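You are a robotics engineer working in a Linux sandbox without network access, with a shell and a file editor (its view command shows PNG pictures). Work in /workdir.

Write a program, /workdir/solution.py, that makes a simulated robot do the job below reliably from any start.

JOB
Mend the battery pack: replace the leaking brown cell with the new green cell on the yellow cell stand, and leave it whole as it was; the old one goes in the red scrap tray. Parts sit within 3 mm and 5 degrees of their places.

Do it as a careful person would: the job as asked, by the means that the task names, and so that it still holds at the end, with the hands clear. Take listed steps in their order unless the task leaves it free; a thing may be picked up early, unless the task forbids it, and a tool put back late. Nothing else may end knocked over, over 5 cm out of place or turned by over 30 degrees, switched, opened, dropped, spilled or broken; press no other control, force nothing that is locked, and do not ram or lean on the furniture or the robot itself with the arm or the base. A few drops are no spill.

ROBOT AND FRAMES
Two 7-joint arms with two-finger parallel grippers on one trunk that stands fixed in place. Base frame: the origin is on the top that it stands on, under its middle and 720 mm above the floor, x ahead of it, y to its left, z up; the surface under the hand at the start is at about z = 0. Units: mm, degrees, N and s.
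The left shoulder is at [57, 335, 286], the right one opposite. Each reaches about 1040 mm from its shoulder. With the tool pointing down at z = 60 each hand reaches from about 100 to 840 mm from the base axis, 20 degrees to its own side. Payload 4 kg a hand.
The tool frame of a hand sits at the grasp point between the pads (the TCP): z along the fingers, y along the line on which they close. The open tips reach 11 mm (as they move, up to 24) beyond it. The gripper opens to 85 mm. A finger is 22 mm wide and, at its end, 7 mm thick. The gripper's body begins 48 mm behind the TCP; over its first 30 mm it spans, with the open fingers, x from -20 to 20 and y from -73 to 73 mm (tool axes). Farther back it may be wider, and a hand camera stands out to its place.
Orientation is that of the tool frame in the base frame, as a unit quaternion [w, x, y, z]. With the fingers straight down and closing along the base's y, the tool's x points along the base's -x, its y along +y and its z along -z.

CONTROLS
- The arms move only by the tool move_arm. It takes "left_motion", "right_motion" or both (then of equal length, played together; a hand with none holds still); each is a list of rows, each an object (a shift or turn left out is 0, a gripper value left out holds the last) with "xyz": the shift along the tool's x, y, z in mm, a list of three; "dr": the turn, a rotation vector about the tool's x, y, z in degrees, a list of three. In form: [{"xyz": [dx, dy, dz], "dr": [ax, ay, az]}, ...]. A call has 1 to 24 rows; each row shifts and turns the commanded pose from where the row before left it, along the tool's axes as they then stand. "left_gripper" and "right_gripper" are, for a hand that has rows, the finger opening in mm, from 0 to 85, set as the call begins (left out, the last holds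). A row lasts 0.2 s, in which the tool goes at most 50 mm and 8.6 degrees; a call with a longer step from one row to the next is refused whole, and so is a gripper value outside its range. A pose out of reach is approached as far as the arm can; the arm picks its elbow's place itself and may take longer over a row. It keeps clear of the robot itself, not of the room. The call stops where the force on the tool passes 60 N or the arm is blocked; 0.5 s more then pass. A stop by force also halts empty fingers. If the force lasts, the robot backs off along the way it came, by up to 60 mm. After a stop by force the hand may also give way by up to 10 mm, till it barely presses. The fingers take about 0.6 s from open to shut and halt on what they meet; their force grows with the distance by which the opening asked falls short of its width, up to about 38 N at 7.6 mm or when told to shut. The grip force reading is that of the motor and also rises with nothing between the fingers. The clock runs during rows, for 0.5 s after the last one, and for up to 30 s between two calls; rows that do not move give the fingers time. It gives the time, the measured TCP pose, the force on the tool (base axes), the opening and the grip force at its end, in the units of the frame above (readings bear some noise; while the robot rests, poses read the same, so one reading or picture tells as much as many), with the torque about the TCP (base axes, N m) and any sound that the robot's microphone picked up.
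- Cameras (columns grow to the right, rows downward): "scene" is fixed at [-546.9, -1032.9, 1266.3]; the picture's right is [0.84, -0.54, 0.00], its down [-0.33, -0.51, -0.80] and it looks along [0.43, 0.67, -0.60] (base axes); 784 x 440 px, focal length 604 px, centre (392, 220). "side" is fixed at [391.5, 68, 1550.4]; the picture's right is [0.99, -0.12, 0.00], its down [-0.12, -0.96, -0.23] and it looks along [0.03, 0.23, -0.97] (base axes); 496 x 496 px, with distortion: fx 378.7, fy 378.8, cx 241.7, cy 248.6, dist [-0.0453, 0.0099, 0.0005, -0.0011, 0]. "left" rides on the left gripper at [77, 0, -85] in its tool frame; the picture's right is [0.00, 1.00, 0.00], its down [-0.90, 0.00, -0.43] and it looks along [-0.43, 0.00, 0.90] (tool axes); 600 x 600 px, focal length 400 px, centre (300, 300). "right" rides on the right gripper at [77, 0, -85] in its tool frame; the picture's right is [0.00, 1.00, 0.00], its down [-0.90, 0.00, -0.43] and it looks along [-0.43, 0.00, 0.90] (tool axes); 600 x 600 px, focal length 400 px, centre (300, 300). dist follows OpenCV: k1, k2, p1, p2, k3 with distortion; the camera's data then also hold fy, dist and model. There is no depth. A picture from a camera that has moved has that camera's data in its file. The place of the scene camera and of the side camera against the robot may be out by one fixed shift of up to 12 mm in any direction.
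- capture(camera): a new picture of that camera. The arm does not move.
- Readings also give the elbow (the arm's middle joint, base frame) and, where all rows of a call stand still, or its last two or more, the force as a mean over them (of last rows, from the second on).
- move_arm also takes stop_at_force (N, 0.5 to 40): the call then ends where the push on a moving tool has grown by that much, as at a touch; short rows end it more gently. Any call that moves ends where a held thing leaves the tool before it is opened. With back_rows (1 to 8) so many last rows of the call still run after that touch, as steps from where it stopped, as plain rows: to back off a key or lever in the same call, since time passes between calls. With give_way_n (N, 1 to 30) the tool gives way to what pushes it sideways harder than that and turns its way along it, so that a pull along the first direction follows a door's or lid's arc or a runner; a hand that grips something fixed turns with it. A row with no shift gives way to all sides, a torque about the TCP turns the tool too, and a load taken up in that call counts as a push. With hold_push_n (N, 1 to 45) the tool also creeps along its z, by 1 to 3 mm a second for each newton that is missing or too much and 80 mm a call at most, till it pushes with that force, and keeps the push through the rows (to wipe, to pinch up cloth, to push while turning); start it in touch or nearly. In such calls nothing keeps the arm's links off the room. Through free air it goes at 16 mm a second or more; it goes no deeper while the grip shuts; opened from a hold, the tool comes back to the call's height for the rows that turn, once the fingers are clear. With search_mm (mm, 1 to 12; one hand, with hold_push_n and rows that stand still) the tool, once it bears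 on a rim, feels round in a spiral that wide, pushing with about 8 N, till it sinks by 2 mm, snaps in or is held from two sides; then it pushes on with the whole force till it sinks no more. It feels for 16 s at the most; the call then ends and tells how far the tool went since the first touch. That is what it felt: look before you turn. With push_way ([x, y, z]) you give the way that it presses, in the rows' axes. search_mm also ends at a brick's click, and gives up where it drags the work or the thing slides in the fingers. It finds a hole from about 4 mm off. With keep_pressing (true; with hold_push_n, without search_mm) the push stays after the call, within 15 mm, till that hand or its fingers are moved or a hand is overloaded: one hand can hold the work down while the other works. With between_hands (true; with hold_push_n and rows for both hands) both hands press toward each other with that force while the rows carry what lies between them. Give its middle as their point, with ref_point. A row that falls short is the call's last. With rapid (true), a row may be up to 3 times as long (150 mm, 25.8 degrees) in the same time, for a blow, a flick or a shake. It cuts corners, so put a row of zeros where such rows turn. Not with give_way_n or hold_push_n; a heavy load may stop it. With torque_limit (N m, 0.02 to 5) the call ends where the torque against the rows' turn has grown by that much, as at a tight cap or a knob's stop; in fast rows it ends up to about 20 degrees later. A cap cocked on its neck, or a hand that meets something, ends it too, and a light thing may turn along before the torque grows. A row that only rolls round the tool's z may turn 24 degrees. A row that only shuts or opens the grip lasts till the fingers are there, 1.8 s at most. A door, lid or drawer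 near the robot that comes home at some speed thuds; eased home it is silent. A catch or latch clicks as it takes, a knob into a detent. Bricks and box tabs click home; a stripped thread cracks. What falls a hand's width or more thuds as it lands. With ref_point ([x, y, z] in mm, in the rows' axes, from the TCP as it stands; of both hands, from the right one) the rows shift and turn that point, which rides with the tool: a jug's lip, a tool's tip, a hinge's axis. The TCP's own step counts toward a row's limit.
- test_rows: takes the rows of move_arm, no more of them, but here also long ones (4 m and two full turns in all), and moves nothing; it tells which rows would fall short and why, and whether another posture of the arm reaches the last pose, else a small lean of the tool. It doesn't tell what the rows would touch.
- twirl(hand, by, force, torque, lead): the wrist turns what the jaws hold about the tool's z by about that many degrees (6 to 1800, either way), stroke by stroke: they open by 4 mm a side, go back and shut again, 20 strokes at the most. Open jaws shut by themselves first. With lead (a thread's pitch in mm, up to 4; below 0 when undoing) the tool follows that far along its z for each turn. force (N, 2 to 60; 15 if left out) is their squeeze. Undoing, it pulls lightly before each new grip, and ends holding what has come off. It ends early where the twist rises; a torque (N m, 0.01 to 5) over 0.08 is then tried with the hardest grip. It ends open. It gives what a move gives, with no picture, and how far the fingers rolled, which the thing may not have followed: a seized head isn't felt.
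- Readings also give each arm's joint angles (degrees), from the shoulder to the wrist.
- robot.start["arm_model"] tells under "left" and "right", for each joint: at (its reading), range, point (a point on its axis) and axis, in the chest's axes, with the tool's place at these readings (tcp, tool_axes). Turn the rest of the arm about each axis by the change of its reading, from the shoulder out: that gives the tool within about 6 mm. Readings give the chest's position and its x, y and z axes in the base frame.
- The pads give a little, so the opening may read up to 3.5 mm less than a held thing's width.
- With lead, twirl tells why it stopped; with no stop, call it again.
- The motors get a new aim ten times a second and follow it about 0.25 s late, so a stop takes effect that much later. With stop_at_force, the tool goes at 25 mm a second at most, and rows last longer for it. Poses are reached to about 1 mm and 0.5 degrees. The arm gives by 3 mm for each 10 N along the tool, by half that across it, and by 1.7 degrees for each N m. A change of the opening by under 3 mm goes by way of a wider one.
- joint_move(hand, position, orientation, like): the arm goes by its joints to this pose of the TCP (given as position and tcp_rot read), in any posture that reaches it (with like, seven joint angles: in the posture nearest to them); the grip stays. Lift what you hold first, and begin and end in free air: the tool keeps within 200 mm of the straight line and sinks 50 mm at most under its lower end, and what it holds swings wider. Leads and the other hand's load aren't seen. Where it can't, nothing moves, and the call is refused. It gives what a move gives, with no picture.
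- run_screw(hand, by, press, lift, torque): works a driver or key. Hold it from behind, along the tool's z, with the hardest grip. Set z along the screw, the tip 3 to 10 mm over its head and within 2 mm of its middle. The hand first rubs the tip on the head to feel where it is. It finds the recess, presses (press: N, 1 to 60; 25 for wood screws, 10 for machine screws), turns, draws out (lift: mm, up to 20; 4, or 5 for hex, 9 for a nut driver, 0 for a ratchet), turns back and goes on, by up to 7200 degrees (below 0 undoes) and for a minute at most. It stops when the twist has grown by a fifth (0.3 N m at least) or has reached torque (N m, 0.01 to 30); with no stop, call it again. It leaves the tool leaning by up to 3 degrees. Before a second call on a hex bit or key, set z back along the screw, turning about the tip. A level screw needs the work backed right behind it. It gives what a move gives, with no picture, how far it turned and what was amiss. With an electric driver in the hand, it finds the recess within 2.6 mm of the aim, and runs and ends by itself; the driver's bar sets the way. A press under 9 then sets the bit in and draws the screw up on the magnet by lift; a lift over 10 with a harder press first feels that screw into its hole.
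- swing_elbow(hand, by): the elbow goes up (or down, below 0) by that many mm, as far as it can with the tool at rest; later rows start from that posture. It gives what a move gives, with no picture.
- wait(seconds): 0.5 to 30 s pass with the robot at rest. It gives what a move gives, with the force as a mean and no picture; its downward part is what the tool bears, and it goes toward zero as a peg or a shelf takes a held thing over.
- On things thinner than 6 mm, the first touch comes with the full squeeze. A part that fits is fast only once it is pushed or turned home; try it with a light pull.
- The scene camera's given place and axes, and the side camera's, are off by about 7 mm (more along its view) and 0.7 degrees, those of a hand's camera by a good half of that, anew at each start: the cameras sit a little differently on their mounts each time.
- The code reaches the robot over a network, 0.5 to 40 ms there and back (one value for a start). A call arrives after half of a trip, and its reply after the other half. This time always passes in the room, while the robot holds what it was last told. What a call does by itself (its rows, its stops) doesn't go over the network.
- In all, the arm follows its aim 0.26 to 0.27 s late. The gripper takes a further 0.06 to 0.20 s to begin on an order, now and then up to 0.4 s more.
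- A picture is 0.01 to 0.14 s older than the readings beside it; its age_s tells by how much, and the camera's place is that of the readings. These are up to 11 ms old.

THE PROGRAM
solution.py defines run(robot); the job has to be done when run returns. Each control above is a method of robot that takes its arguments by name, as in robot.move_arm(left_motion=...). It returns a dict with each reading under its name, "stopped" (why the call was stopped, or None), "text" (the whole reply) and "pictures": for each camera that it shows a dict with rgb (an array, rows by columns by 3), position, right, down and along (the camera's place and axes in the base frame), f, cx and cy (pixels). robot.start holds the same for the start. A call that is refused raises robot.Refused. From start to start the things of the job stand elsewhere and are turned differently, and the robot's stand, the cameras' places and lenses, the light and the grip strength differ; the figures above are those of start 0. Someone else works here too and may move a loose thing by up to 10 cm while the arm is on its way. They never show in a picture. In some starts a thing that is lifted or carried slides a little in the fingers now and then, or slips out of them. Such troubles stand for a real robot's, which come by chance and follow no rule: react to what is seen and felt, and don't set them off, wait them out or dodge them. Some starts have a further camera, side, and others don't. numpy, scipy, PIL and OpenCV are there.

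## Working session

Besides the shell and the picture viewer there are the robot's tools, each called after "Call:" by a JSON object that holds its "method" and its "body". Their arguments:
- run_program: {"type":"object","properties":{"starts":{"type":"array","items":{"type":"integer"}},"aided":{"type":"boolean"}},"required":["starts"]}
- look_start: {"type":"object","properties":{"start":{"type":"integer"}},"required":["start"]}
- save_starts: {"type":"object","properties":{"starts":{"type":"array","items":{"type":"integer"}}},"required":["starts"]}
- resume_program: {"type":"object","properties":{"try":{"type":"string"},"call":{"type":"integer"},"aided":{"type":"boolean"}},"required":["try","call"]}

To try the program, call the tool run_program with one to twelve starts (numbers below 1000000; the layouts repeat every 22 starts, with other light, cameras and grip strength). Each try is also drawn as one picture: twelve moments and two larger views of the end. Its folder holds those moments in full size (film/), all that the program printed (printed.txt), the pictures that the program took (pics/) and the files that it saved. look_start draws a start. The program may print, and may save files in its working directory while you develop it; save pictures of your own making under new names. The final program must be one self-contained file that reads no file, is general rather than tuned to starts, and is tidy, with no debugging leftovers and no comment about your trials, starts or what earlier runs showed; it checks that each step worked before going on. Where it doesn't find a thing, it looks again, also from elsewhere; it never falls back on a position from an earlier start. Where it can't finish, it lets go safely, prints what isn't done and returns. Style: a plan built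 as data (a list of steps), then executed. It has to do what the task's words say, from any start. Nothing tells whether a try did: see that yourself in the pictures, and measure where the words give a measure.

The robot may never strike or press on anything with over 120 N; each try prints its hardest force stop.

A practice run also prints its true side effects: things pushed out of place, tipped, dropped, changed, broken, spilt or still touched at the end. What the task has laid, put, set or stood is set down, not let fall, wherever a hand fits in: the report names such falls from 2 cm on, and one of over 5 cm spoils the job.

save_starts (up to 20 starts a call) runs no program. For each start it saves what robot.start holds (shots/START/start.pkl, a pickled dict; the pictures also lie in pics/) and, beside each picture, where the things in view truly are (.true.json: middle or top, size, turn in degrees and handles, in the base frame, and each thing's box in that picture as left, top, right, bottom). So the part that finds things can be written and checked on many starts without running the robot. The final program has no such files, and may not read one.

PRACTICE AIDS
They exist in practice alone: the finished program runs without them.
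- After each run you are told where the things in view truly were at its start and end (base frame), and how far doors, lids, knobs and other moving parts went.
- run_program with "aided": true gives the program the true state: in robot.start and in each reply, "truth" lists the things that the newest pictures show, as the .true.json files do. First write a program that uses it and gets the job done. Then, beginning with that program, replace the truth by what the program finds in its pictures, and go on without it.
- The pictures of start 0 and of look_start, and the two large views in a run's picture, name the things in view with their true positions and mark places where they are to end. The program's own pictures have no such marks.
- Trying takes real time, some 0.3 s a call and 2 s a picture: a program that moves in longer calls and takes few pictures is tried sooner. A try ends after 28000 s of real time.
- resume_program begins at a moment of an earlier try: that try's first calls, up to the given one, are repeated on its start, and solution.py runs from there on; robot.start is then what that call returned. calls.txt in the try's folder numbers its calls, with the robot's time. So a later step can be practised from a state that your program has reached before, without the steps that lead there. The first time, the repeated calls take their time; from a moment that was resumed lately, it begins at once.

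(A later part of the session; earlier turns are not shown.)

```bash
cd /workdir; cat src/p4*
```

```text
# ---------------------------------------------------------------- moving

SWINGS = np.array([-50, -30, -15, 0, 15, 30, 50])
TOUCH = 3.5
BLOCKED = 1e4
BENCH = np.array([(-85, -500), (750, 440)])
SCATTERS = [(50, 30), (60, 90), (120, 50), (100, 150), (220, 80), (350, 100), (150, 120), (300, 200), (80, 40), (400, 150)]
IN_FINGERS = np.array([5, 0.3, 5, 0.3, 6, 0.3])
SLIDES = [(0, 0, 0), (0, 7, 0), (0, 14, 0), (-7, 3, 0), (7, 3, 0), (0, 3, -9), (0, 3, 9), (0, 8, -25), (0, 8, 25)]    # x, z, tilt


def nearest(solids, points):
    return np.min([solid(points) for solid in solids], 0)


def above(pose, height):
    return shift(z=height) @ pose


def descents(poses, height):
    """Paths that come straight down to the poses."""
    return np.stack([above(poses, height), poses], 1)


def opening(width):
    return min(width + 24, 85)


def held_as(thing, hold):
    """A cell is round, so its frame is spun till its y lies along the tool's y; if held by its ends, along x."""
    across = hold[1 if abs(hold[1, 2]) < 0.7 else 0]
    return hold @ turn(z=np.degrees(np.arctan2(-across[0], across[1]))) if thing.is_cell else hold


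def exposure(points):
    """How bad a fall from these points would be: from high up, or near the edges of the bench."""
    inside = np.minimum(points[..., :2] - BENCH[0], BENCH[1] - points[..., :2]).min(-1)
    return (points[..., 2] - 90).clip(0) / 25 + (170 - inside).clip(0) / 50


class Roadmap:
    """Postures between a hand's present one and its goal. The legs between them are checked as they are needed."""

    def __init__(self, hand, goal):
        self.hand, self.nodes, self.prices = hand, np.array([hand.q, goal]), np.full((2, 2), np.nan)
        self.ends, self.end_room = self.places(self.nodes), hand.room(self.nodes)

    def places(self, q):
        return self.hand.arm.forward(q)[0][:, :3, 3]

    def tolls(self, q):
        """What a unit of way costs at these postures."""
        if not self.hand.load:
            return np.ones(len(q))
        return 1 + exposure(place(self.hand.arm.forward(q)[0] @ self.hand.hold, self.hand.load.points()).mean(1))

    def grow(self, height, spread, count=40):
        """Adds clear postures that are scattered over the direct way, up to that high above it."""
        hand, chance = self.hand, self.hand.chance
        shares = np.linspace(-0.3, 1.3, count)[:, None].clip(0, 1)
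        q = self.nodes[0] + (self.nodes[1] - self.nodes[0]) * shares
        poses = hand.arm.forward(q)[0]
        poses[::2, :3, 3] = self.ends[0] + (self.ends[1] - self.ends[0]) * shares[::2]
        poses[:, :3, 3] += chance.uniform((-spread, -spread, 0), (spread, spread, height), (count, 3))
        poses[:, :3, :3] = Rotation.from_rotvec(chance.normal(0, spread / 600, (count, 3))).as_matrix() @ poses[:, :3, :3]
        q, reached = hand.arm.follow(q + chance.normal(0, spread / 8, q.shape), poses, 8)
        self.nodes = np.vstack([self.nodes, q[reached & (hand.arm.room(q) > 3) & (hand.room(q) > 8)]])
        self.prices = np.pad(self.prices, (0, len(self.nodes) - len(self.prices)), constant_values=np.nan)

    def price(self, a, b, length):
        """The price of a leg. 20 mm of room are wanted all along; near the ends, what the ends have will do."""
        if self.hand.was_refused(a, b):
            return BLOCKED
        q = np.linspace(a, b, int(norm(a - b) / 2.5) + 3)
        away = norm(self.places(q)[:, None] - self.ends, axis=2)
        wanted = np.minimum(20, (self.end_room - 1 + away / 5).min(1))
        lack = (wanted - self.hand.room(q)).clip(0)
        return BLOCKED if (lack > wanted.clip(0) * 0.7 + 1).any() else 1 + length * self.tolls(q).mean() + lack.max()

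    def lengths(self, nodes):
        places = self.places(nodes)
        return np.abs(nodes[:, None] - nodes).max(2) / 20 + norm(places[:, None] - places, axis=2) / 100

    def cheapest(self, among, neighbours=8):
        """The price and the stops of the best way over these nodes, each leg leading to one of the nearest."""
        nodes, pairs = self.nodes[among], np.ix_(among, among)
        lengths, tolls, prices = self.lengths(nodes), self.tolls(nodes), self.prices[pairs]
        near = lengths.argsort(1).argsort(1) <= neighbours
        hopes = np.where(near | near.T, 1 + lengths * (tolls[:, None] + tolls) / 2, BLOCKED)
        while True:
            totals, before = dijkstra(np.where(np.isnan(prices), hopes, prices), indices=0, return_predecessors=True)
            path = [1]
            while path[0] != 0:
                path.insert(0, before[path[0]])
            unchecked = [(a, b) for a, b in zip(path, path[1:]) if np.isnan(prices[a, b])]
            if not unchecked or totals[1] >= BLOCKED:
                self.prices[pairs] = prices
                return totals[1], among[path]
            for a, b in unchecked:
                prices[a, b] = prices[b, a] = self.price(nodes[a], nodes[b], lengths[a, b])

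    def route(self):
        """Postures by way of which the arm gets to the goal, or None. The longer it seeks, the less choosy it gets."""
        least = 3 + self.lengths(self.nodes)[0, 1] * self.tolls(self.nodes).mean()
        best = self.cheapest(np.arange(2))
        for count, (height, spread) in enumerate(SCATTERS):
            if best[0] < least * (1.1 + 0.15 * count):
                break
            self.grow(height, spread)
            stops = self.cheapest(np.arange(len(self.nodes)))[1]
            best = min(best, self.cheapest(np.r_[0, 1, stops[1:-1]], len(stops)), key=lambda way: way[0])
        return self.nodes[best[1][1:]] if best[0] < BLOCKED else None


class Hand:
    """One arm with its gripper and its camera."""

    def __init__(self, robot, side, obstacles):
        self.robot, self.side, self.obstacles = robot, side, obstacles
        self.arm = Arm(robot.start, side)
        self.other = None
        self.load, self.hold = None, None       # the thing in the fingers, and its pose in the tool frame
        self.width = 0.0                        # of the load between the fingers
        self.goal, self.shunned = None, []      # the posture last made for, and those that led to trouble
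        self.refused = []
        self.chance = np.random.default_rng(0)
        self.read(robot.start)
        self.aim = self.pose
        self.picture = robot.start['pictures'][side]
        self.mount, self.calibrated = mount_of(self.picture, self.pose), False

    def read(self, reply):
        w, x, y, z = reply[self.side + '_tcp_rot']
        self.pose = shift(*reply[self.side + '_position'])
        self.pose[:3, :3] = Rotation.from_quat([x, y, z, w]).as_matrix()
        self.q = np.array(reply[self.side + '_joint angles'])
        self.gap = reply[self.side + '_finger_gap']
        self.force = np.array(reply.get(self.side + '_mean force', reply[self.side + '_ft_force']))
        self.reply = reply

    def look(self):
        """Takes a picture. A load is measured in it, as it may have slid in the fingers, and then masked."""
        picture = self.robot.capture(camera=self.side)['pictures'][self.side]
        view = View(picture, self.pose, self.mount, self.gap, self.calibrated)
        if self.load:
            if self.calibrated:
                self.measure_hold(view)
            view.hide(self.load, self.pose @ self.hold)
        return view

    def measure_hold(self, view):
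        """Takes on a new hold where the picture shows the load clearly elsewhere in the fingers."""
        thing, believed = self.load, self.pose @ self.hold
        steady = fit([view], thing.patches, believed, self.pose, IN_FINGERS / 20, reaches=(4, 3))
        poses = [self.pose @ shift(x, 0, z) @ turn(y=tilt) @ self.hold for x, z, tilt in SLIDES]
        slid = max((fit([view], thing.patches, pose, self.pose, IN_FINGERS) for pose in poses), key=lambda match: match.merit)
        pixels = view.project(place(slid.pose, thing.ends)) - view.project(place(believed, thing.ends))
        if slid.share > 0.45 and slid.merit > 1.25 * steady.merit and norm(pixels, axis=1).max() > 3.5:
            self.hold = held_as(thing, inv(self.pose) @ slid.pose)

    def has_slid(self):
        """Looks whether the load has slid far in the fingers."""
        hold = self.hold
        self.look()
        return self.load.offset(hold, self.hold) > 4

    # ---- planning

    def body(self):
        """The arm as an obstacle to the other one."""
        points = self.arm.forward(self.q[None])[1][0]
        centres, radii = self.arm.spheres(self.q[None], self.gap)
        solids = [rod(points[1], points[3], 56), rod(points[3], points[5], 50), balls(centres[0, 14:], radii[14:])]
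        return solids + ([box(self.pose @ self.hold, *block) for block in self.load.blocks] if self.load else [])

    def clearance(self, q, gap, loaded, alone=False):
        """For each posture, the room left to the table, to the things on it and to the robot itself."""
        centres, radii = self.arm.spheres(q, gap)
        if loaded and self.load:
            points = place(self.arm.forward(q)[0] @ self.hold, self.load.points(25))
            centres, radii = np.hstack([centres, points]), np.r_[radii, np.ones(points.shape[1])]
        columns = [rod(hand.arm.shoulder * (1, 1, 0), hand.arm.shoulder, 55) for hand in (self, self.other)]
        things = np.minimum(nearest(self.obstacles(), centres), centres[..., 2] + 1e3 * (radii < 13)) - radii
        body = nearest(TRUNK + columns[1:] + ([] if alone else self.other.body()), centres) - radii
        body[:, 8:] = np.minimum(body[:, 8:], columns[0](centres[:, 8:]) - radii[8:])
        return (centres[..., 2] - radii).min(1), things.min(1), (body - radii.clip(0, 30) / 2).min(1)

    def options(self, paths, costs, gap, alone=False):
        """Rates the tool paths (n x k poses) with each swing of the elbow.

        Gives the score, the number of the path and the first posture of those that work, the best first.
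        """
        paths = np.asarray(paths)
        spheres = hand_spheres(gap)
        centres = place(paths, spheres[:, :3])
        clear = np.minimum(nearest(self.obstacles(), centres), centres[..., 2] + 1) > spheres[:, 3]
        leans = np.degrees(np.arccos((-paths[:, 0, 2, 2]).clip(-1, 1)))
        number = np.repeat(np.flatnonzero(clear.all((1, 2)) & (leans < 66) & (costs < np.inf)), len(SWINGS))
        swing = np.resize(SWINGS, len(number))
        scores = -(costs + leans ** 2 / 300)[number] - np.abs(swing) / 12
        if not len(number):
            return scores, number, np.zeros((0, 7))
        first = q = self.arm.postures(paths[number, 0], swing)[0]
        worst = np.full((3, len(q)), np.inf)
        for stage in range(paths.shape[1]):
            q, reached = self.arm.follow(q, paths[number, stage], 4)
            room = self.arm.room(q)
            able = reached & (room > 3)
            if able.any():
                _, things, body = self.clearance(q[able], gap, stage == 0, alone)
                worst[:, able] = np.minimum(worst[:, able], [things, body, room[able]])
            able &= (worst > 0).all(0)
            q, first, number, scores, worst = q[able], first[able], number[able], scores[able], worst[:, able]
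            if not len(q):
                break
        scores = scores + worst[0].clip(0, 15) + worst[1].clip(0, 25) + worst[2].clip(0, 20)
        for posture in self.shunned:
            scores -= (25 - norm(first - posture, axis=1) / 2).clip(0)
        order = np.argsort(-scores)
        return scores[order], number[order], first[order]

    def ease(self, paths, gap):
        """For each path, its best score with the other arm out of the way."""
        scores, numbers, _ = self.options(paths, 0, gap, alone=True)
        ease = np.full(len(paths), -np.inf)
        np.maximum.at(ease, numbers, scores)
        return ease

    def best(self, paths, costs, gap):
        """The score, the number and the first posture of the best path; near ones are preferred."""
        scores, numbers, postures = self.options(paths, costs, gap)
        if not len(scores):
            return -np.inf, None, None
        scores = scores - norm(postures - self.q, axis=1) / 25
        return scores.max(), numbers[scores.argmax()], postures[scores.argmax()]

    def room(self, q):
        return np.min(self.clearance(q, self.gap, True), 0)

    # ---- doing

    def balk(self, why):
        self.aim = self.pose
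        return Trouble(f'the {self.side} arm {why}')

    def note(self, reply):
        """Takes in the reply to a move, and sees that the load is still there."""
        self.read(reply)
        if self.reply['stopped']:
            self.aim = self.pose
        if self.load and (self.gap < self.width - 5 or 'left the tool' in (reply['stopped'] or '')):
            thing, self.load = self.load, None
            thing.last_pose = self.pose @ self.hold
            raise self.balk(f'has lost the {thing.name}')

    def arrived(self, goal):
        distance, angle = apart(self.pose, goal)
        if self.reply['stopped'] or distance > 5 or angle > 3:
            raise self.balk(f'stopped {distance:.0f} mm short')

    def was_refused(self, a, b):
        """Whether the way from one posture to another leads by a posture to which the arm would not go."""
        q = np.linspace(a, b, 30)[3:]
        return any(norm(q - posture, axis=1).min() < 10 for posture in self.refused)

    def hop(self, q):
        """Goes by the joints to a posture nearby. Tells whether the arm would."""
        pose = self.arm.forward(q[None])[0][0]
        x, y, z, w = Rotation.from_matrix(pose[:3, :3]).as_quat().tolist()
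        try:
            self.note(self.robot.joint_move(hand=self.side, position=pose[:3, 3].tolist(), orientation=[w, x, y, z],
                                            like=q.tolist()))
        except self.robot.Refused:
            self.refused.append(q)
            return False
        self.arrived(pose)
        self.aim = shift(*(pose - self.pose)[:3, 3]) @ self.pose
        return True

    def travel(self, goal):
        """Goes through free air to the posture, in hops short enough to stay on the planned route."""
        self.goal, self.refused = goal, []
        while len(self.refused) < 4:
            stops = Roadmap(self, goal).route()
            if stops is None:
                break
            hops = [np.linspace(a, b, int(np.max(np.abs(b - a) / ([40] * 6 + [120]))) + 2)[1:]
                    for a, b in zip([self.q, *stops], stops)]
            if all(self.hop(q) for q in np.vstack(hops)):
                return
        raise NoWay(f'the {self.side} arm finds no clear way')

    def approach(self, paths, costs, gap, what):
        """Travels to the beginning of the best of these paths, and tells which it is."""
        _, number, posture = self.best(paths, costs, gap)
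        if number is None:
            raise Trouble(f'the {self.side} hand cannot reach {what}')
        self.travel(posture)
        return number

    def look_at(self, points, poses, costs):
        """Takes a picture from that one of the poses which shows the points best."""
        camera = Camera(self.picture, np.eye(4), self.mount, self.gap)
        if self.load:
            camera.hide(self.load, self.hold)
        shown = camera.read(camera.free, camera.project(place(inv(poses), points))).mean(1)
        self.approach(poses[:, None], costs + 100 * (1 - shown), self.gap, 'a place to look from')
        return self.look()

    def rows(self, rows, **options):
        try:
            self.note(self.robot.move_arm(**{self.side + '_motion': rows}, **options))
        except self.robot.Refused as refusal:
            raise self.balk(f'refuses: {refusal}') from refusal

    def straight(self, goal, step, **options):
        """Moves the tool along a straight line, so many mm a row. Tells whether it was stopped."""
        distance, angle = apart(self.aim, goal)
        count = int(max(distance / step, angle / 3)) + 1
        way, twist = (inv(self.aim) @ goal)[:3, 3] / count, turn_of(inv(self.aim) @ goal) / count
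        rows = [{'xyz': (way @ turn(*twist * row)[:3, :3]).tolist(), 'dr': twist.tolist()} for row in range(count)]
        for first in range(0, count, 24):
            self.rows(rows[first:first + 24], **options)
            if self.reply['stopped']:
                return True
        self.aim = goal
        return False

    def line(self, goal, step=10):
        self.straight(goal, step)
        self.arrived(goal)

    def feel(self, goal, step=2, force=TOUCH):
        """Moves towards the goal till the tool touches something. Tells whether it did."""
        touched = self.straight(goal, step, stop_at_force=force)
        if not touched:
            self.arrived(goal)
        return touched

    def back_off(self, height):
        """Goes straight up towards that height, as far as the rest of the robot leaves room."""
        poses = np.array([above(self.pose, lift) for lift in np.arange(0, max(height - self.pose[2, 3], 1), 10)])
        q, reached = self.arm.follow([self.q] * len(poses), poses)
        room = self.clearance(q, self.gap, True)[2]
        steps = np.cumprod(reached & (room > min(room[0], 10) - 3)).sum()
        if steps > 1:
            self.aim = self.pose
            self.straight(poses[steps - 1], 4, stop_at_force=15)
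            self.aim = self.pose

    def weight(self):
        """What the tool bears, as a mean."""
        self.rows([{'xyz': [0, 0, 0]}] * 5)
        return -self.force[2]

    def bearing(self):
        """Presses lightly on what the load has met, and tells from the torque above which point that is."""
        self.straight(above(self.aim, -1.5), 1)
        push = max(-self.weight(), 2)
        return self.pose[:3, 3] + np.cross((0, 0, 1000), self.reply[self.side + '_ft_torque']) / push

    def fingers(self, gap):
        self.rows([{'xyz': [0, 0, 0]}], **{self.side + '_gripper': gap})

    def grasp(self, thing, pose, tool, width):
        """Feels its way to the tool pose and shuts the fingers on the thing, which is at that pose."""
        if self.feel(tool, 4, 5):
            if apart(self.pose, tool)[0] > 5:
                raise Trouble(f'the fingers met something on their way to the {thing.name}')
            self.line(above(self.aim, 2))
        self.fingers(0)
        gap = self.gap
        if abs(gap - width) > 3.5:
            self.fingers(opening(width))
            raise Trouble(f'the fingers shut to {gap:.0f} mm instead of on the {thing.name}')
        miss = inv(self.pose) @ tool
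        centred = shift(miss[0, 3], 0, miss[2, 3]) @ turn(y=turn_of(miss)[1]) @ inv(tool) @ pose
        self.load, self.hold, self.width, thing.pose = thing, held_as(thing, centred), width, None

    def lift(self, height):
        """Lifts the load straight up. If it slides in the fingers, or jams, the hand sets it straight again."""
        start = self.aim @ self.hold
        for _ in range(4):
            jammed = self.feel(above(start, height) @ inv(self.hold), 4, 5)
            self.look()
            pose = self.pose @ self.hold
            if jammed:
                self.line(above(start, (pose - start)[2, 3]) @ inv(self.hold), 1)
            elif self.load.offset(pose, above(start, height)) < 7:
                return
        raise Trouble(f'the {self.load.name} does not come free')

    def release(self):
        thing, self.load = self.load, None
        thing.last_pose = self.pose @ self.hold
        self.fingers(opening(self.width))
```

```bash
cd /workdir; sed -n 1,380p src/p5*
```

```text
# ---------------------------------------------------------------- grasps and places

HOVER = 45
OVER_PACK = 92
MEETING_POINTS = lattice((220, -240, 150), (340, 120, 220), 120)


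def hung(yaw, lean=0.0, roll=0.0):
    """Fingers down, the camera towards the yaw; the hand leans that way by lean, and to its left by roll."""
    return turn(z=yaw + 180) @ turn(y=-lean) @ turn(x=roll) @ FINGERS_DOWN


def pinch(lean, floor, middle):
    """A leaning tool whose finger tips stay above floor, and whose pads cross the z axis at the height middle."""
    tips = floor + 11 * abs(np.sin(np.radians(lean)))
    return shift(z=middle) @ hung(0, lean) @ shift(z=(middle - tips) / np.cos(np.radians(lean)) - 24)


def stands(pose):
    return pose[2, 2] > 0.7


@dataclass
class Grasp:
    cost: float
    width: float
    tools: np.ndarray   # poses of the tool, which all hold the thing alike


def grasps(thing, pose):
    """Ways to take the thing at that pose."""
    if not stands(pose):
        return list(grasps_of_fallen(thing, pose))
    if thing.name == 'cover':
        ways = [(abs(lean) / 5 + abs(x) / 5, [flat(x, 0, yaw) @ pinch(lean, 33, 48)])
                for yaw in (0, 180) for lean in (0, -12, 12, -24, 24, -36) for x in (0, -20, 20, -36, 36)]
    elif thing.name == 'board':
        ways = [(abs(lean) / 2, [turn(z=yaw) @ pinch(lean, 3.5, 10)]) for yaw in (0, 180) for lean in (0, -12, 12, 24)]
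    else:
        ways = [(abs(lean) / 5, turned(pinch(lean, 39 - abs(lean) / 6, 55), 180 if thing.fitted else 20))
                for lean in (0, -13, 13, -25, 25)]
    return [Grasp(cost, thing.width, pose @ np.array(tools)) for cost, tools in ways]


def grasps_of_fallen(thing, pose):
    for cost, point, line, width, depth in thing.grips:
        line = pose[:3, :3] @ line
        if abs(line[2]) < 0.75:
            for yaw, lean in itertools.product((0, 180), (0, -20, 20, -35, 35, -45, 45, -55, 55)):
                tool = frame_at(place(pose, [point])[0], line) @ turn(z=yaw) @ pinch(lean, -depth, 0)
                yield Grasp(cost + abs(lean) / 8, width, tool[None] @ shift(z=24 - tip_reach(width)))


def takeovers(thing, hold, width):
    """Poses, in the frame of the tool that holds the thing, in which the other tool can take it by its top; with costs."""
    giver, taker = hand_spheres(opening(width)), hand_spheres(opening(thing.width))
    for grasp in grasps(thing, UPRIGHT):
        for tool in hold @ grasp.tools:
            centres = place(np.array([tool, tool @ shift(z=-HOVER)]), taker[:, :3])
            room = (balls(giver[:, :3], giver[:, 3])(centres) - taker[:, 3]).min()
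            if room > 4 and tool[2, 2] > -0.58:
                yield tool, grasp.cost + max(15 - room, 0) + 30 * max(-tool[2, 2], 0)


def nose_presses(pack):
    """Poses of a shut hand whose tips just touch the nose of the pack, with their costs."""
    poses, costs = [], []
    for yaw, lean, roll in itertools.product(range(-80, 81, 20), (20, 32, 44, 56), range(0, 360, 30)):
        tool = hung(yaw, lean) @ turn(z=roll)
        corners = place(tool, lattice((-11, -7, 24), (11, 7, 24)))
        lowest = corners[corners[:, 2] < corners[:, 2].min() + 1].mean(0)
        poses.append(pack.pose @ NOSE_TOP @ shift(*-lowest) @ tool)
        costs.append(lean ** 2 / 200 + abs(yaw) / 20)
    return np.array(poses), np.array(costs)


@dataclass
class Places:
    """Poses to one of which a thing is to go, what each costs, and from how high it is lowered."""
    poses: np.ndarray
    costs: np.ndarray = 0.0
    rise: float = HOVER

    def paths(self, hold):
        return descents(self.poses @ inv(hold), self.rise)


def tray_places(tray):
    """Places for a cell on the floor of the tray, the flatter the cheaper."""
    poses, costs = [], []
    for yaw, x, side in itertools.product((0, 20, 40, 140, 160, 180, 200, 220, 320, 340), (0, -9, 9), (0, 180)):
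        spot = tray.pose @ flat(x, 0, yaw, TRAY_FLOOR)
        for tilt in (90, 80, 70, 62):
            poses.append(spot @ shift(x=-CELL_LENGTH / 2) @ turn(y=tilt) @ shift(x=-9) @ turn(z=side))
            costs.append((90 - tilt) / 3 + abs(x) / 4 + 6 * abs(np.sin(np.radians(yaw))))
        poses.append(spot @ turn(z=side / 2))
        costs.append(50 + abs(x) / 4)
    return Places(np.array(poses), np.array(costs))


def seat_places(pack, thing):
    poses = [pack.pose @ thing.seat @ turn(z=yaw) for yaw in ((0, 180) if thing.is_cell else (0,))]
    return Places(np.array(poses), rise=OVER_PACK - thing.seat[2, 3])


# ---------------------------------------------------------------- the bench

BEYOND_BENCH = [box(UPRIGHT, (-500, -900, 0), (900, -500, 70)), box(UPRIGHT, (-500, -900, 0), (900, -590, 200)),
                box(UPRIGHT, (-500, 500, 0), (900, 900, 200)), box(UPRIGHT, (-900, -900, 0), (-180, 900, 900))]
ANY_THING = box(UPRIGHT, (*BENCH[0], 0), (*BENCH[1], 110))
ANY_LEAFLET = box(UPRIGHT, (280, -250, 0), (600, 470, 280))
LOOKOUTS = [    # x, y, yaw
    (190, 70, 180), (220, -160, 180), (230, 190, 90), (130, -60, 100), (330, -220, 0), (250, -400, 0), (560, -300, 0)]
RESTS = {'left': (380, 640, 400), 'right': (380, -430, 380)}
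ON_TABLE = np.array([20, 20, 0, 0, 0, 20.0])
NEAR_TABLE = np.array([20, 20, 3, 0, 0, 20.0])
PERCHED = np.array([20, 20, 20, 15, 15, 15.0])
ON_PACK = np.array([5, 5, 3, 2, 2, 5.0])
IN_WELL = np.array([1, 1, 1, 0, 0, 0.0])
MOUNT_SLACK = np.array([3, 3, 5, 0.3, 0.3, 0.3])
GRID = 5


class Bench:
    """The two hands and what is known of the things before them."""

    def __init__(self, robot):
        self.things = make_things()
        self.pack = self.things['pack']
        self.left, self.right = Hand(robot, 'left', self.obstacles), Hand(robot, 'right', self.obstacles)
        self.left.other, self.right.other = self.right, self.left
        self.grid = np.dstack(np.meshgrid(*[np.arange(a, b, GRID) for a, b in zip(*BENCH)], 0.0, indexing='ij'))
        self.bare = np.zeros(self.grid.shape[:2], bool)
        self.set_fitted(self.things['cover'], True)

    def set_fitted(self, thing, fitted):
        thing.fitted, thing.pose = fitted, None
        dress(self.pack, self.things['cover'], self.things['board'])

    def pose_of(self, thing):
        return self.pack.pose @ thing.seat if thing.fitted else thing.pose

    def has_seat(self, thing):
        return thing.seat is not None and self.pack.pose is not None

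    def holder_of(self, thing):
        return next((hand for hand in (self.left, self.right) if hand.load is thing), None)

    def lost(self):
        return [thing for thing in self.things.values()
                if thing.pose is None and not thing.fitted and not self.holder_of(thing)]

    def obstacles(self):
        """The things that are known, and all the room that a lost one may take up."""
        lost = self.lost()
        solids = [box(thing.pose, *block) for thing in self.things.values() if thing.pose is not None
                  for block in thing.blocks]
        return solids + BEYOND_BENCH + [ANY_THING] * bool(lost) + [ANY_LEAFLET] * (self.things['leaflet'] in lost)

    def rest(self, hand):
        if norm(hand.pose[:3, 3] - RESTS[hand.side]) > 20:
            poses = np.array([shift(*RESTS[hand.side]) @ hung(yaw) for yaw in range(0, 360, 30)])
            hand.approach(poses[:, None], 0, hand.gap, 'its resting place')

    # ---- finding things

    @staticmethod
    def match(thing, view, pose):
        """The thing on the table near that pose; a camera that is not calibrated may see it too high or too low."""
        match = fit([view], thing.patches, pose, shift(*pose[:3, 3]), ON_TABLE if view.calibrated else NEAR_TABLE)
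        match.pose[2, 3] = pose[2, 3]
        return match

    def matches_on_pack(self, thing, view):
        """The part in its seat, or caught above it."""
        if not self.has_seat(thing) or (thing.is_cell and self.things['old cell'].fitted):
            return []
        seat = self.pack.pose @ thing.seat
        if thing.is_cell:
            return [fit([view], thing.patches[-1:], seat, seat, IN_WELL, reaches=(8, 4, 3))]
        return [fit([view], thing.patches, pose, pose, ON_PACK) for pose in (above(seat, z) for z in (0, 10, 25, 40))]

    @staticmethod
    def matches_perched(thing, view, usable):
        """A part that has come to rest on something, at any height and tilt."""
        poses = view.guesses(thing, usable, perched=True)
        for match in (fit([view], thing.patches, pose, shift(*pose[:3, 3]), PERCHED) for pose in poses):
            heights = [place(pose, thing.points())[:, 2].mean() for pose in (match.pose, *thing.rests)]
            rest = np.argmax([abs(match.pose[2, :3]) @ abs(pose[2, :3]) for pose in thing.rests])
            if match.share > 0.7 and thing.bottom(match.pose) > -5 and heights[0] > heights[1 + rest] + 5:
                yield match

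    def search(self, thing, view, least):
        """The best match of the thing, where it should be or else elsewhere, that has at least so many points."""
        def best():
            return max((match for match in matches if match.share > 0.45 and match.count >= least), default=None,
                       key=lambda match: match.merit * (1 + 0.25 * thing.likeness(match.pose)))

        def settled():
            return best() and best().share > 0.8

        matches = [] if thing.pose is None else [self.match(thing, view, thing.pose)]
        if not settled():
            others = [other for other in self.things.values() if other is not thing and other.pose is not None
                      and thing.colours[0] in other.colours]
            usable = view.free & view.paint([lattice((*BENCH[0], 0), (*BENCH[1], 0), 30)])
            usable &= ~view.paint([place(other.pose, other.points(20)) for other in others])
            matches += [self.match(thing, view, pose) for pose in view.guesses(thing, usable)]
            matches += [match for match in self.matches_on_pack(thing, view) if match.share > 0.6]
            if thing.width and view.calibrated and not settled():
                matches += self.matches_perched(thing, view, usable)
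        return best()

    def sight(self, thing, view, least=14):
        """Brings what is known of the thing up to date. Tells whether the picture shows it."""
        match = self.search(thing, view, least)
        if match:
            thing.pose, thing.last_pose, thing.view = match.pose, match.pose, view
            if self.has_seat(thing) and thing.offset(match.pose, self.pack.pose @ thing.seat) < 4.5:
                self.set_fitted(thing, True)
        return bool(match)

    def refind(self, thing, view):
        if not self.sight(thing, view, 30):
            thing.pose = None
            raise Trouble(f'the {thing.name} is not where it was')

    def views_of(self, point, distance, yaw, aside=0.0, leans=(0, -12, -25)):
        """Tool poses that show the point in the upper half of the picture, with their costs."""
        poses, costs = [], []
        for swivel, lean, roll, more in itertools.product((0, -20, 20, -45, 45), leans, (0, -15, 15), (1, 1.25)):
            tool = hung(yaw + swivel, lean, roll)
            seen = place(tool @ self.right.mount, [np.multiply((aside, -0.15, 1), distance * more)])[0]
            poses.append(shift(*(point - seen)) @ tool)
            costs.append(abs(swivel) / 5 + abs(lean + 12) / 6 + abs(roll) / 3 + (more - 1) * 30)
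        return np.array(poses), np.array(costs)

    def close_up(self, thing, distance=190, yaw=None, aside=0.0):
        points = place(thing.pose, thing.points(20))
        yaw = yaw_of(self.right.pose) if yaw is None else yaw
        return self.right.look_at(points, *self.views_of(points.mean(0), distance, yaw, aside))

    def overview(self, x, y, yaw, distance):
        poses, costs = self.views_of((x, y, 0), distance, yaw)
        view = self.right.look_at(lattice((x - 100, y - 100, 0), (x + 100, y + 100, 0), 50), poses, costs)
        self.bare |= view.read(view.maps['table'] * view.free, view.project(self.grid)) > 0.5
        return view

    def lookouts(self):
        """Pictures in which to look for lost things: of the places where they last were, then of the whole bench."""
        for thing in self.lost():
            if thing.last_pose is not None:
                yield self.overview(*thing.last_pose[:2, 3], yaw_of(self.right.pose), 350)
        for x, y, yaw in LOOKOUTS:
            yield self.overview(x, y, yaw, 500)

    def survey(self, least=2):
        """Finds all that is lost, with at least so many pictures."""
        self.rest(self.left)
        for count, view in enumerate(self.lookouts(), 1):
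            for thing in self.lost():
                self.sight(thing, view)
            if count >= least and not self.lost():
                return
        if [thing.name for thing in self.lost()] != ['stand']:
            raise Trouble('not found: ' + ', '.join(thing.name for thing in self.lost()))
        del self.things['stand']

    def calibrate(self):
        """Finds how the right camera sits on its hand, from pictures of the pack taken all round."""
        pack, hand, views = self.pack, self.right, []
        bearing = np.degrees(np.arctan2(*(pack.pose[:2, 3] - hand.arm.shoulder[:2])[::-1]))
        for distance, yaw, aside in ((260, 90, -0.3), (260, 90, 0.3), (190, 15, 0), (240, -60, 0.3), (240, -60, -0.3)):
            believed = pack.pose
            views.append(self.close_up(pack, distance, bearing + yaw, aside))
            self.refind(pack, views[-1])
            if len(views) > 1 and apart(believed, pack.pose)[0] > 25:
                raise Trouble('the pack has been moved')
        match = fit(views, pack.patches, pack.pose, pack.pose, ON_TABLE, MOUNT_SLACK, (32, 20, 12, 6, 4, 3))
        if match.share < 0.7:
            raise Trouble('the pictures of the pack do not agree')
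        pack.pose, hand.mount, hand.calibrated = match.pose, hand.mount @ match.mount, True
        for thing in self.things.values():
            if thing.view and thing is not pack:
                thing.view.pose, thing.view.calibrated = thing.view.tool @ hand.mount, True
                self.sight(thing, thing.view)

    def check_pack(self, hand):
        """Sees with this hand that the pack is still in its place, which also calibrates the hand's camera roughly."""
        pack, view = self.pack, hand.look()
        seen = self.search(pack, view, 60)
        if not seen or max(np.divide(apart(seen.pose, pack.pose), (5 if hand.calibrated else 15, 4))) > 1:
            pack.pose = None
            raise Trouble('the pack is not where it was')
        if not hand.calibrated:
            view.pose = shift(*(pack.pose - seen.pose)[:3, 3]) @ view.pose
            fit([view], pack.patches, pack.pose, pack.pose, 0, MOUNT_SLACK * (1, 1, 1, 0.2, 0.2, 0.2), (24, 12, 6, 3))
            hand.mount, hand.calibrated = inv(view.tool) @ view.pose, True

    def inspect(self, name):
        """Sees from close by how a loose part lies, and which way its top faces."""
        thing, hand = self.things[name], self.right

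        def facing(cameras):
            """How squarely the cameras face the top, and the underside."""
            poses = np.array([thing.pose, thing.pose @ thing.flip])
            sights = cameras[..., None, :3, 3] - place(poses, thing.mark).mean(1)
            return (sights * poses[:, :3, 2]).sum(-1) / norm(sights, axis=-1)

        for _ in range(3):
            points = place(thing.pose, thing.points(20))
            distance = 190 if thing.is_cell else 230
            choices = [self.views_of(points.mean(0), distance, yaw, leans=(-12, 10, 25)) for yaw in range(0, 360, 90)]
            poses, costs = (np.concatenate(column) for column in zip(*choices))
            view = hand.look_at(points, poses, costs + 200 * (0.5 - facing(poses @ hand.mount).max(1)).clip(0))
            self.refind(thing, view)
            if thing.fitted:
                return
            if facing(view.pose).max() > 0.3:
                pose = self.match(thing, view, thing.pose @ (UPRIGHT, thing.flip)[facing(view.pose).argmax()]).pose
                if view.share_of('not ' + thing.colours[0], place(pose, thing.mark)) < 0.5:
                    pose = self.match(thing, view, pose @ thing.flip).pose
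                thing.pose = thing.last_pose = pose
                return
        raise Trouble(f'neither the top nor the underside of the {name} can be seen')

    def spot_old_cell(self):
        view = self.close_up(self.pack, 190, yaw_of(self.pack.pose) + 180)
        self.refind(self.pack, view)
        rims = [place(self.pack.pose @ well, drum(8.4, 64.5)) for well in WELLS]
        brown = np.array([view.share_of('brown', rim) - view.share_of('green', rim) for rim in rims])
        if np.sort(brown)[-1] < np.sort(brown)[-2] + 0.3:
            raise Trouble('no single cell looks brown')
        self.things['old cell'].seat = self.things['new cell'].seat = WELLS[brown.argmax()]

    def free_places(self, thing, near):
        """Places on bare table from which the right hand can take the thing again; roomy and near ones are cheap.

        A cell that cannot be stood up at once may be laid where a leaning hand can get at it.
        """
        spots = self.grid[::5, ::5][(self.bare & (self.grid[..., 0] < 400))[::5, ::5]]
        around = cv2.distanceTransform(np.pad(self.bare, 1).astype(np.uint8), cv2.DIST_L2, 5)[1:-1, 1:-1] * GRID
        found = []
        for rest, lean, extra in [(UPRIGHT, 0, 0), (LYING, 45, 80)][:1 + thing.is_cell]:
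            poses = np.array([shift(*spot) @ pose for spot in spots for pose in turned(rest, 30)])
            points = place(poses, thing.points(25))
            cells = ((points[..., :2] - BENCH[0]) / GRID).round().astype(int).clip(0, np.array(around.shape) - 1)
            room = np.minimum(around[cells[..., 0], cells[..., 1]], nearest(self.obstacles() + TRUNK, points)).min(1)
            costs = extra + (min(70, 30 + points[..., 2].max()) - room).clip(0) / 2
            costs += 4 * exposure(poses[:, :3, 3]) + norm(poses[:, :2, 3] - near[:2, 3], axis=1) / 25
            cheapest = np.array([number for number in np.argsort(costs) if room[number] > 20][:240], int)
            tools = np.concatenate([grasp.tools for grasp in grasps(thing, rest)])
            tools = [tool for tool in tools if abs(np.degrees(np.arcsin(tool[:3, 2] @ (-1, 0, 0))) - lean) < 1
                     and abs(tool[1, 1]) > 0.999 and (lean or norm(tool[:2, 3]) < 1)]
            ease = np.max([self.right.ease(descents(poses[cheapest] @ inv(rest) @ tool, HOVER), opening(thing.width))
                           for tool in tools], 0)
            found += [(poses[number], costs[number] + (60 - score) / 2)
                      for number, score in zip(cheapest, ease) if np.isfinite(score)]
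        if not found:
            raise Trouble(f'there is no free place for the {thing.name}')
        return Places(*(np.array(column) for column in zip(*found)))


# ---------------------------------------------------------------- the job

NUDGES = [(0, 0, 0), (0, 0, 0), (1.7, 0, 0), (-1.7, 0, 0), (0, 1.7, 0), (0, -1.7, 0)]    # in the frame of the pack


class Job(Bench):
    """The steps. Each goes by the state that it finds, so it can be tried again after any trouble."""

    def prospect(self, thing, hold, width, places):
        """How well the thing, held so, goes to the best of the places; without places, into the left hand."""
        if places is None:
            return -min((cost for _, cost in takeovers(thing, hold, width)), default=np.inf)
        return max(self.right.options(places.paths(hold), places.costs, opening(width))[0], default=-np.inf)

    def plan_grasp(self, thing, places, rise):
```

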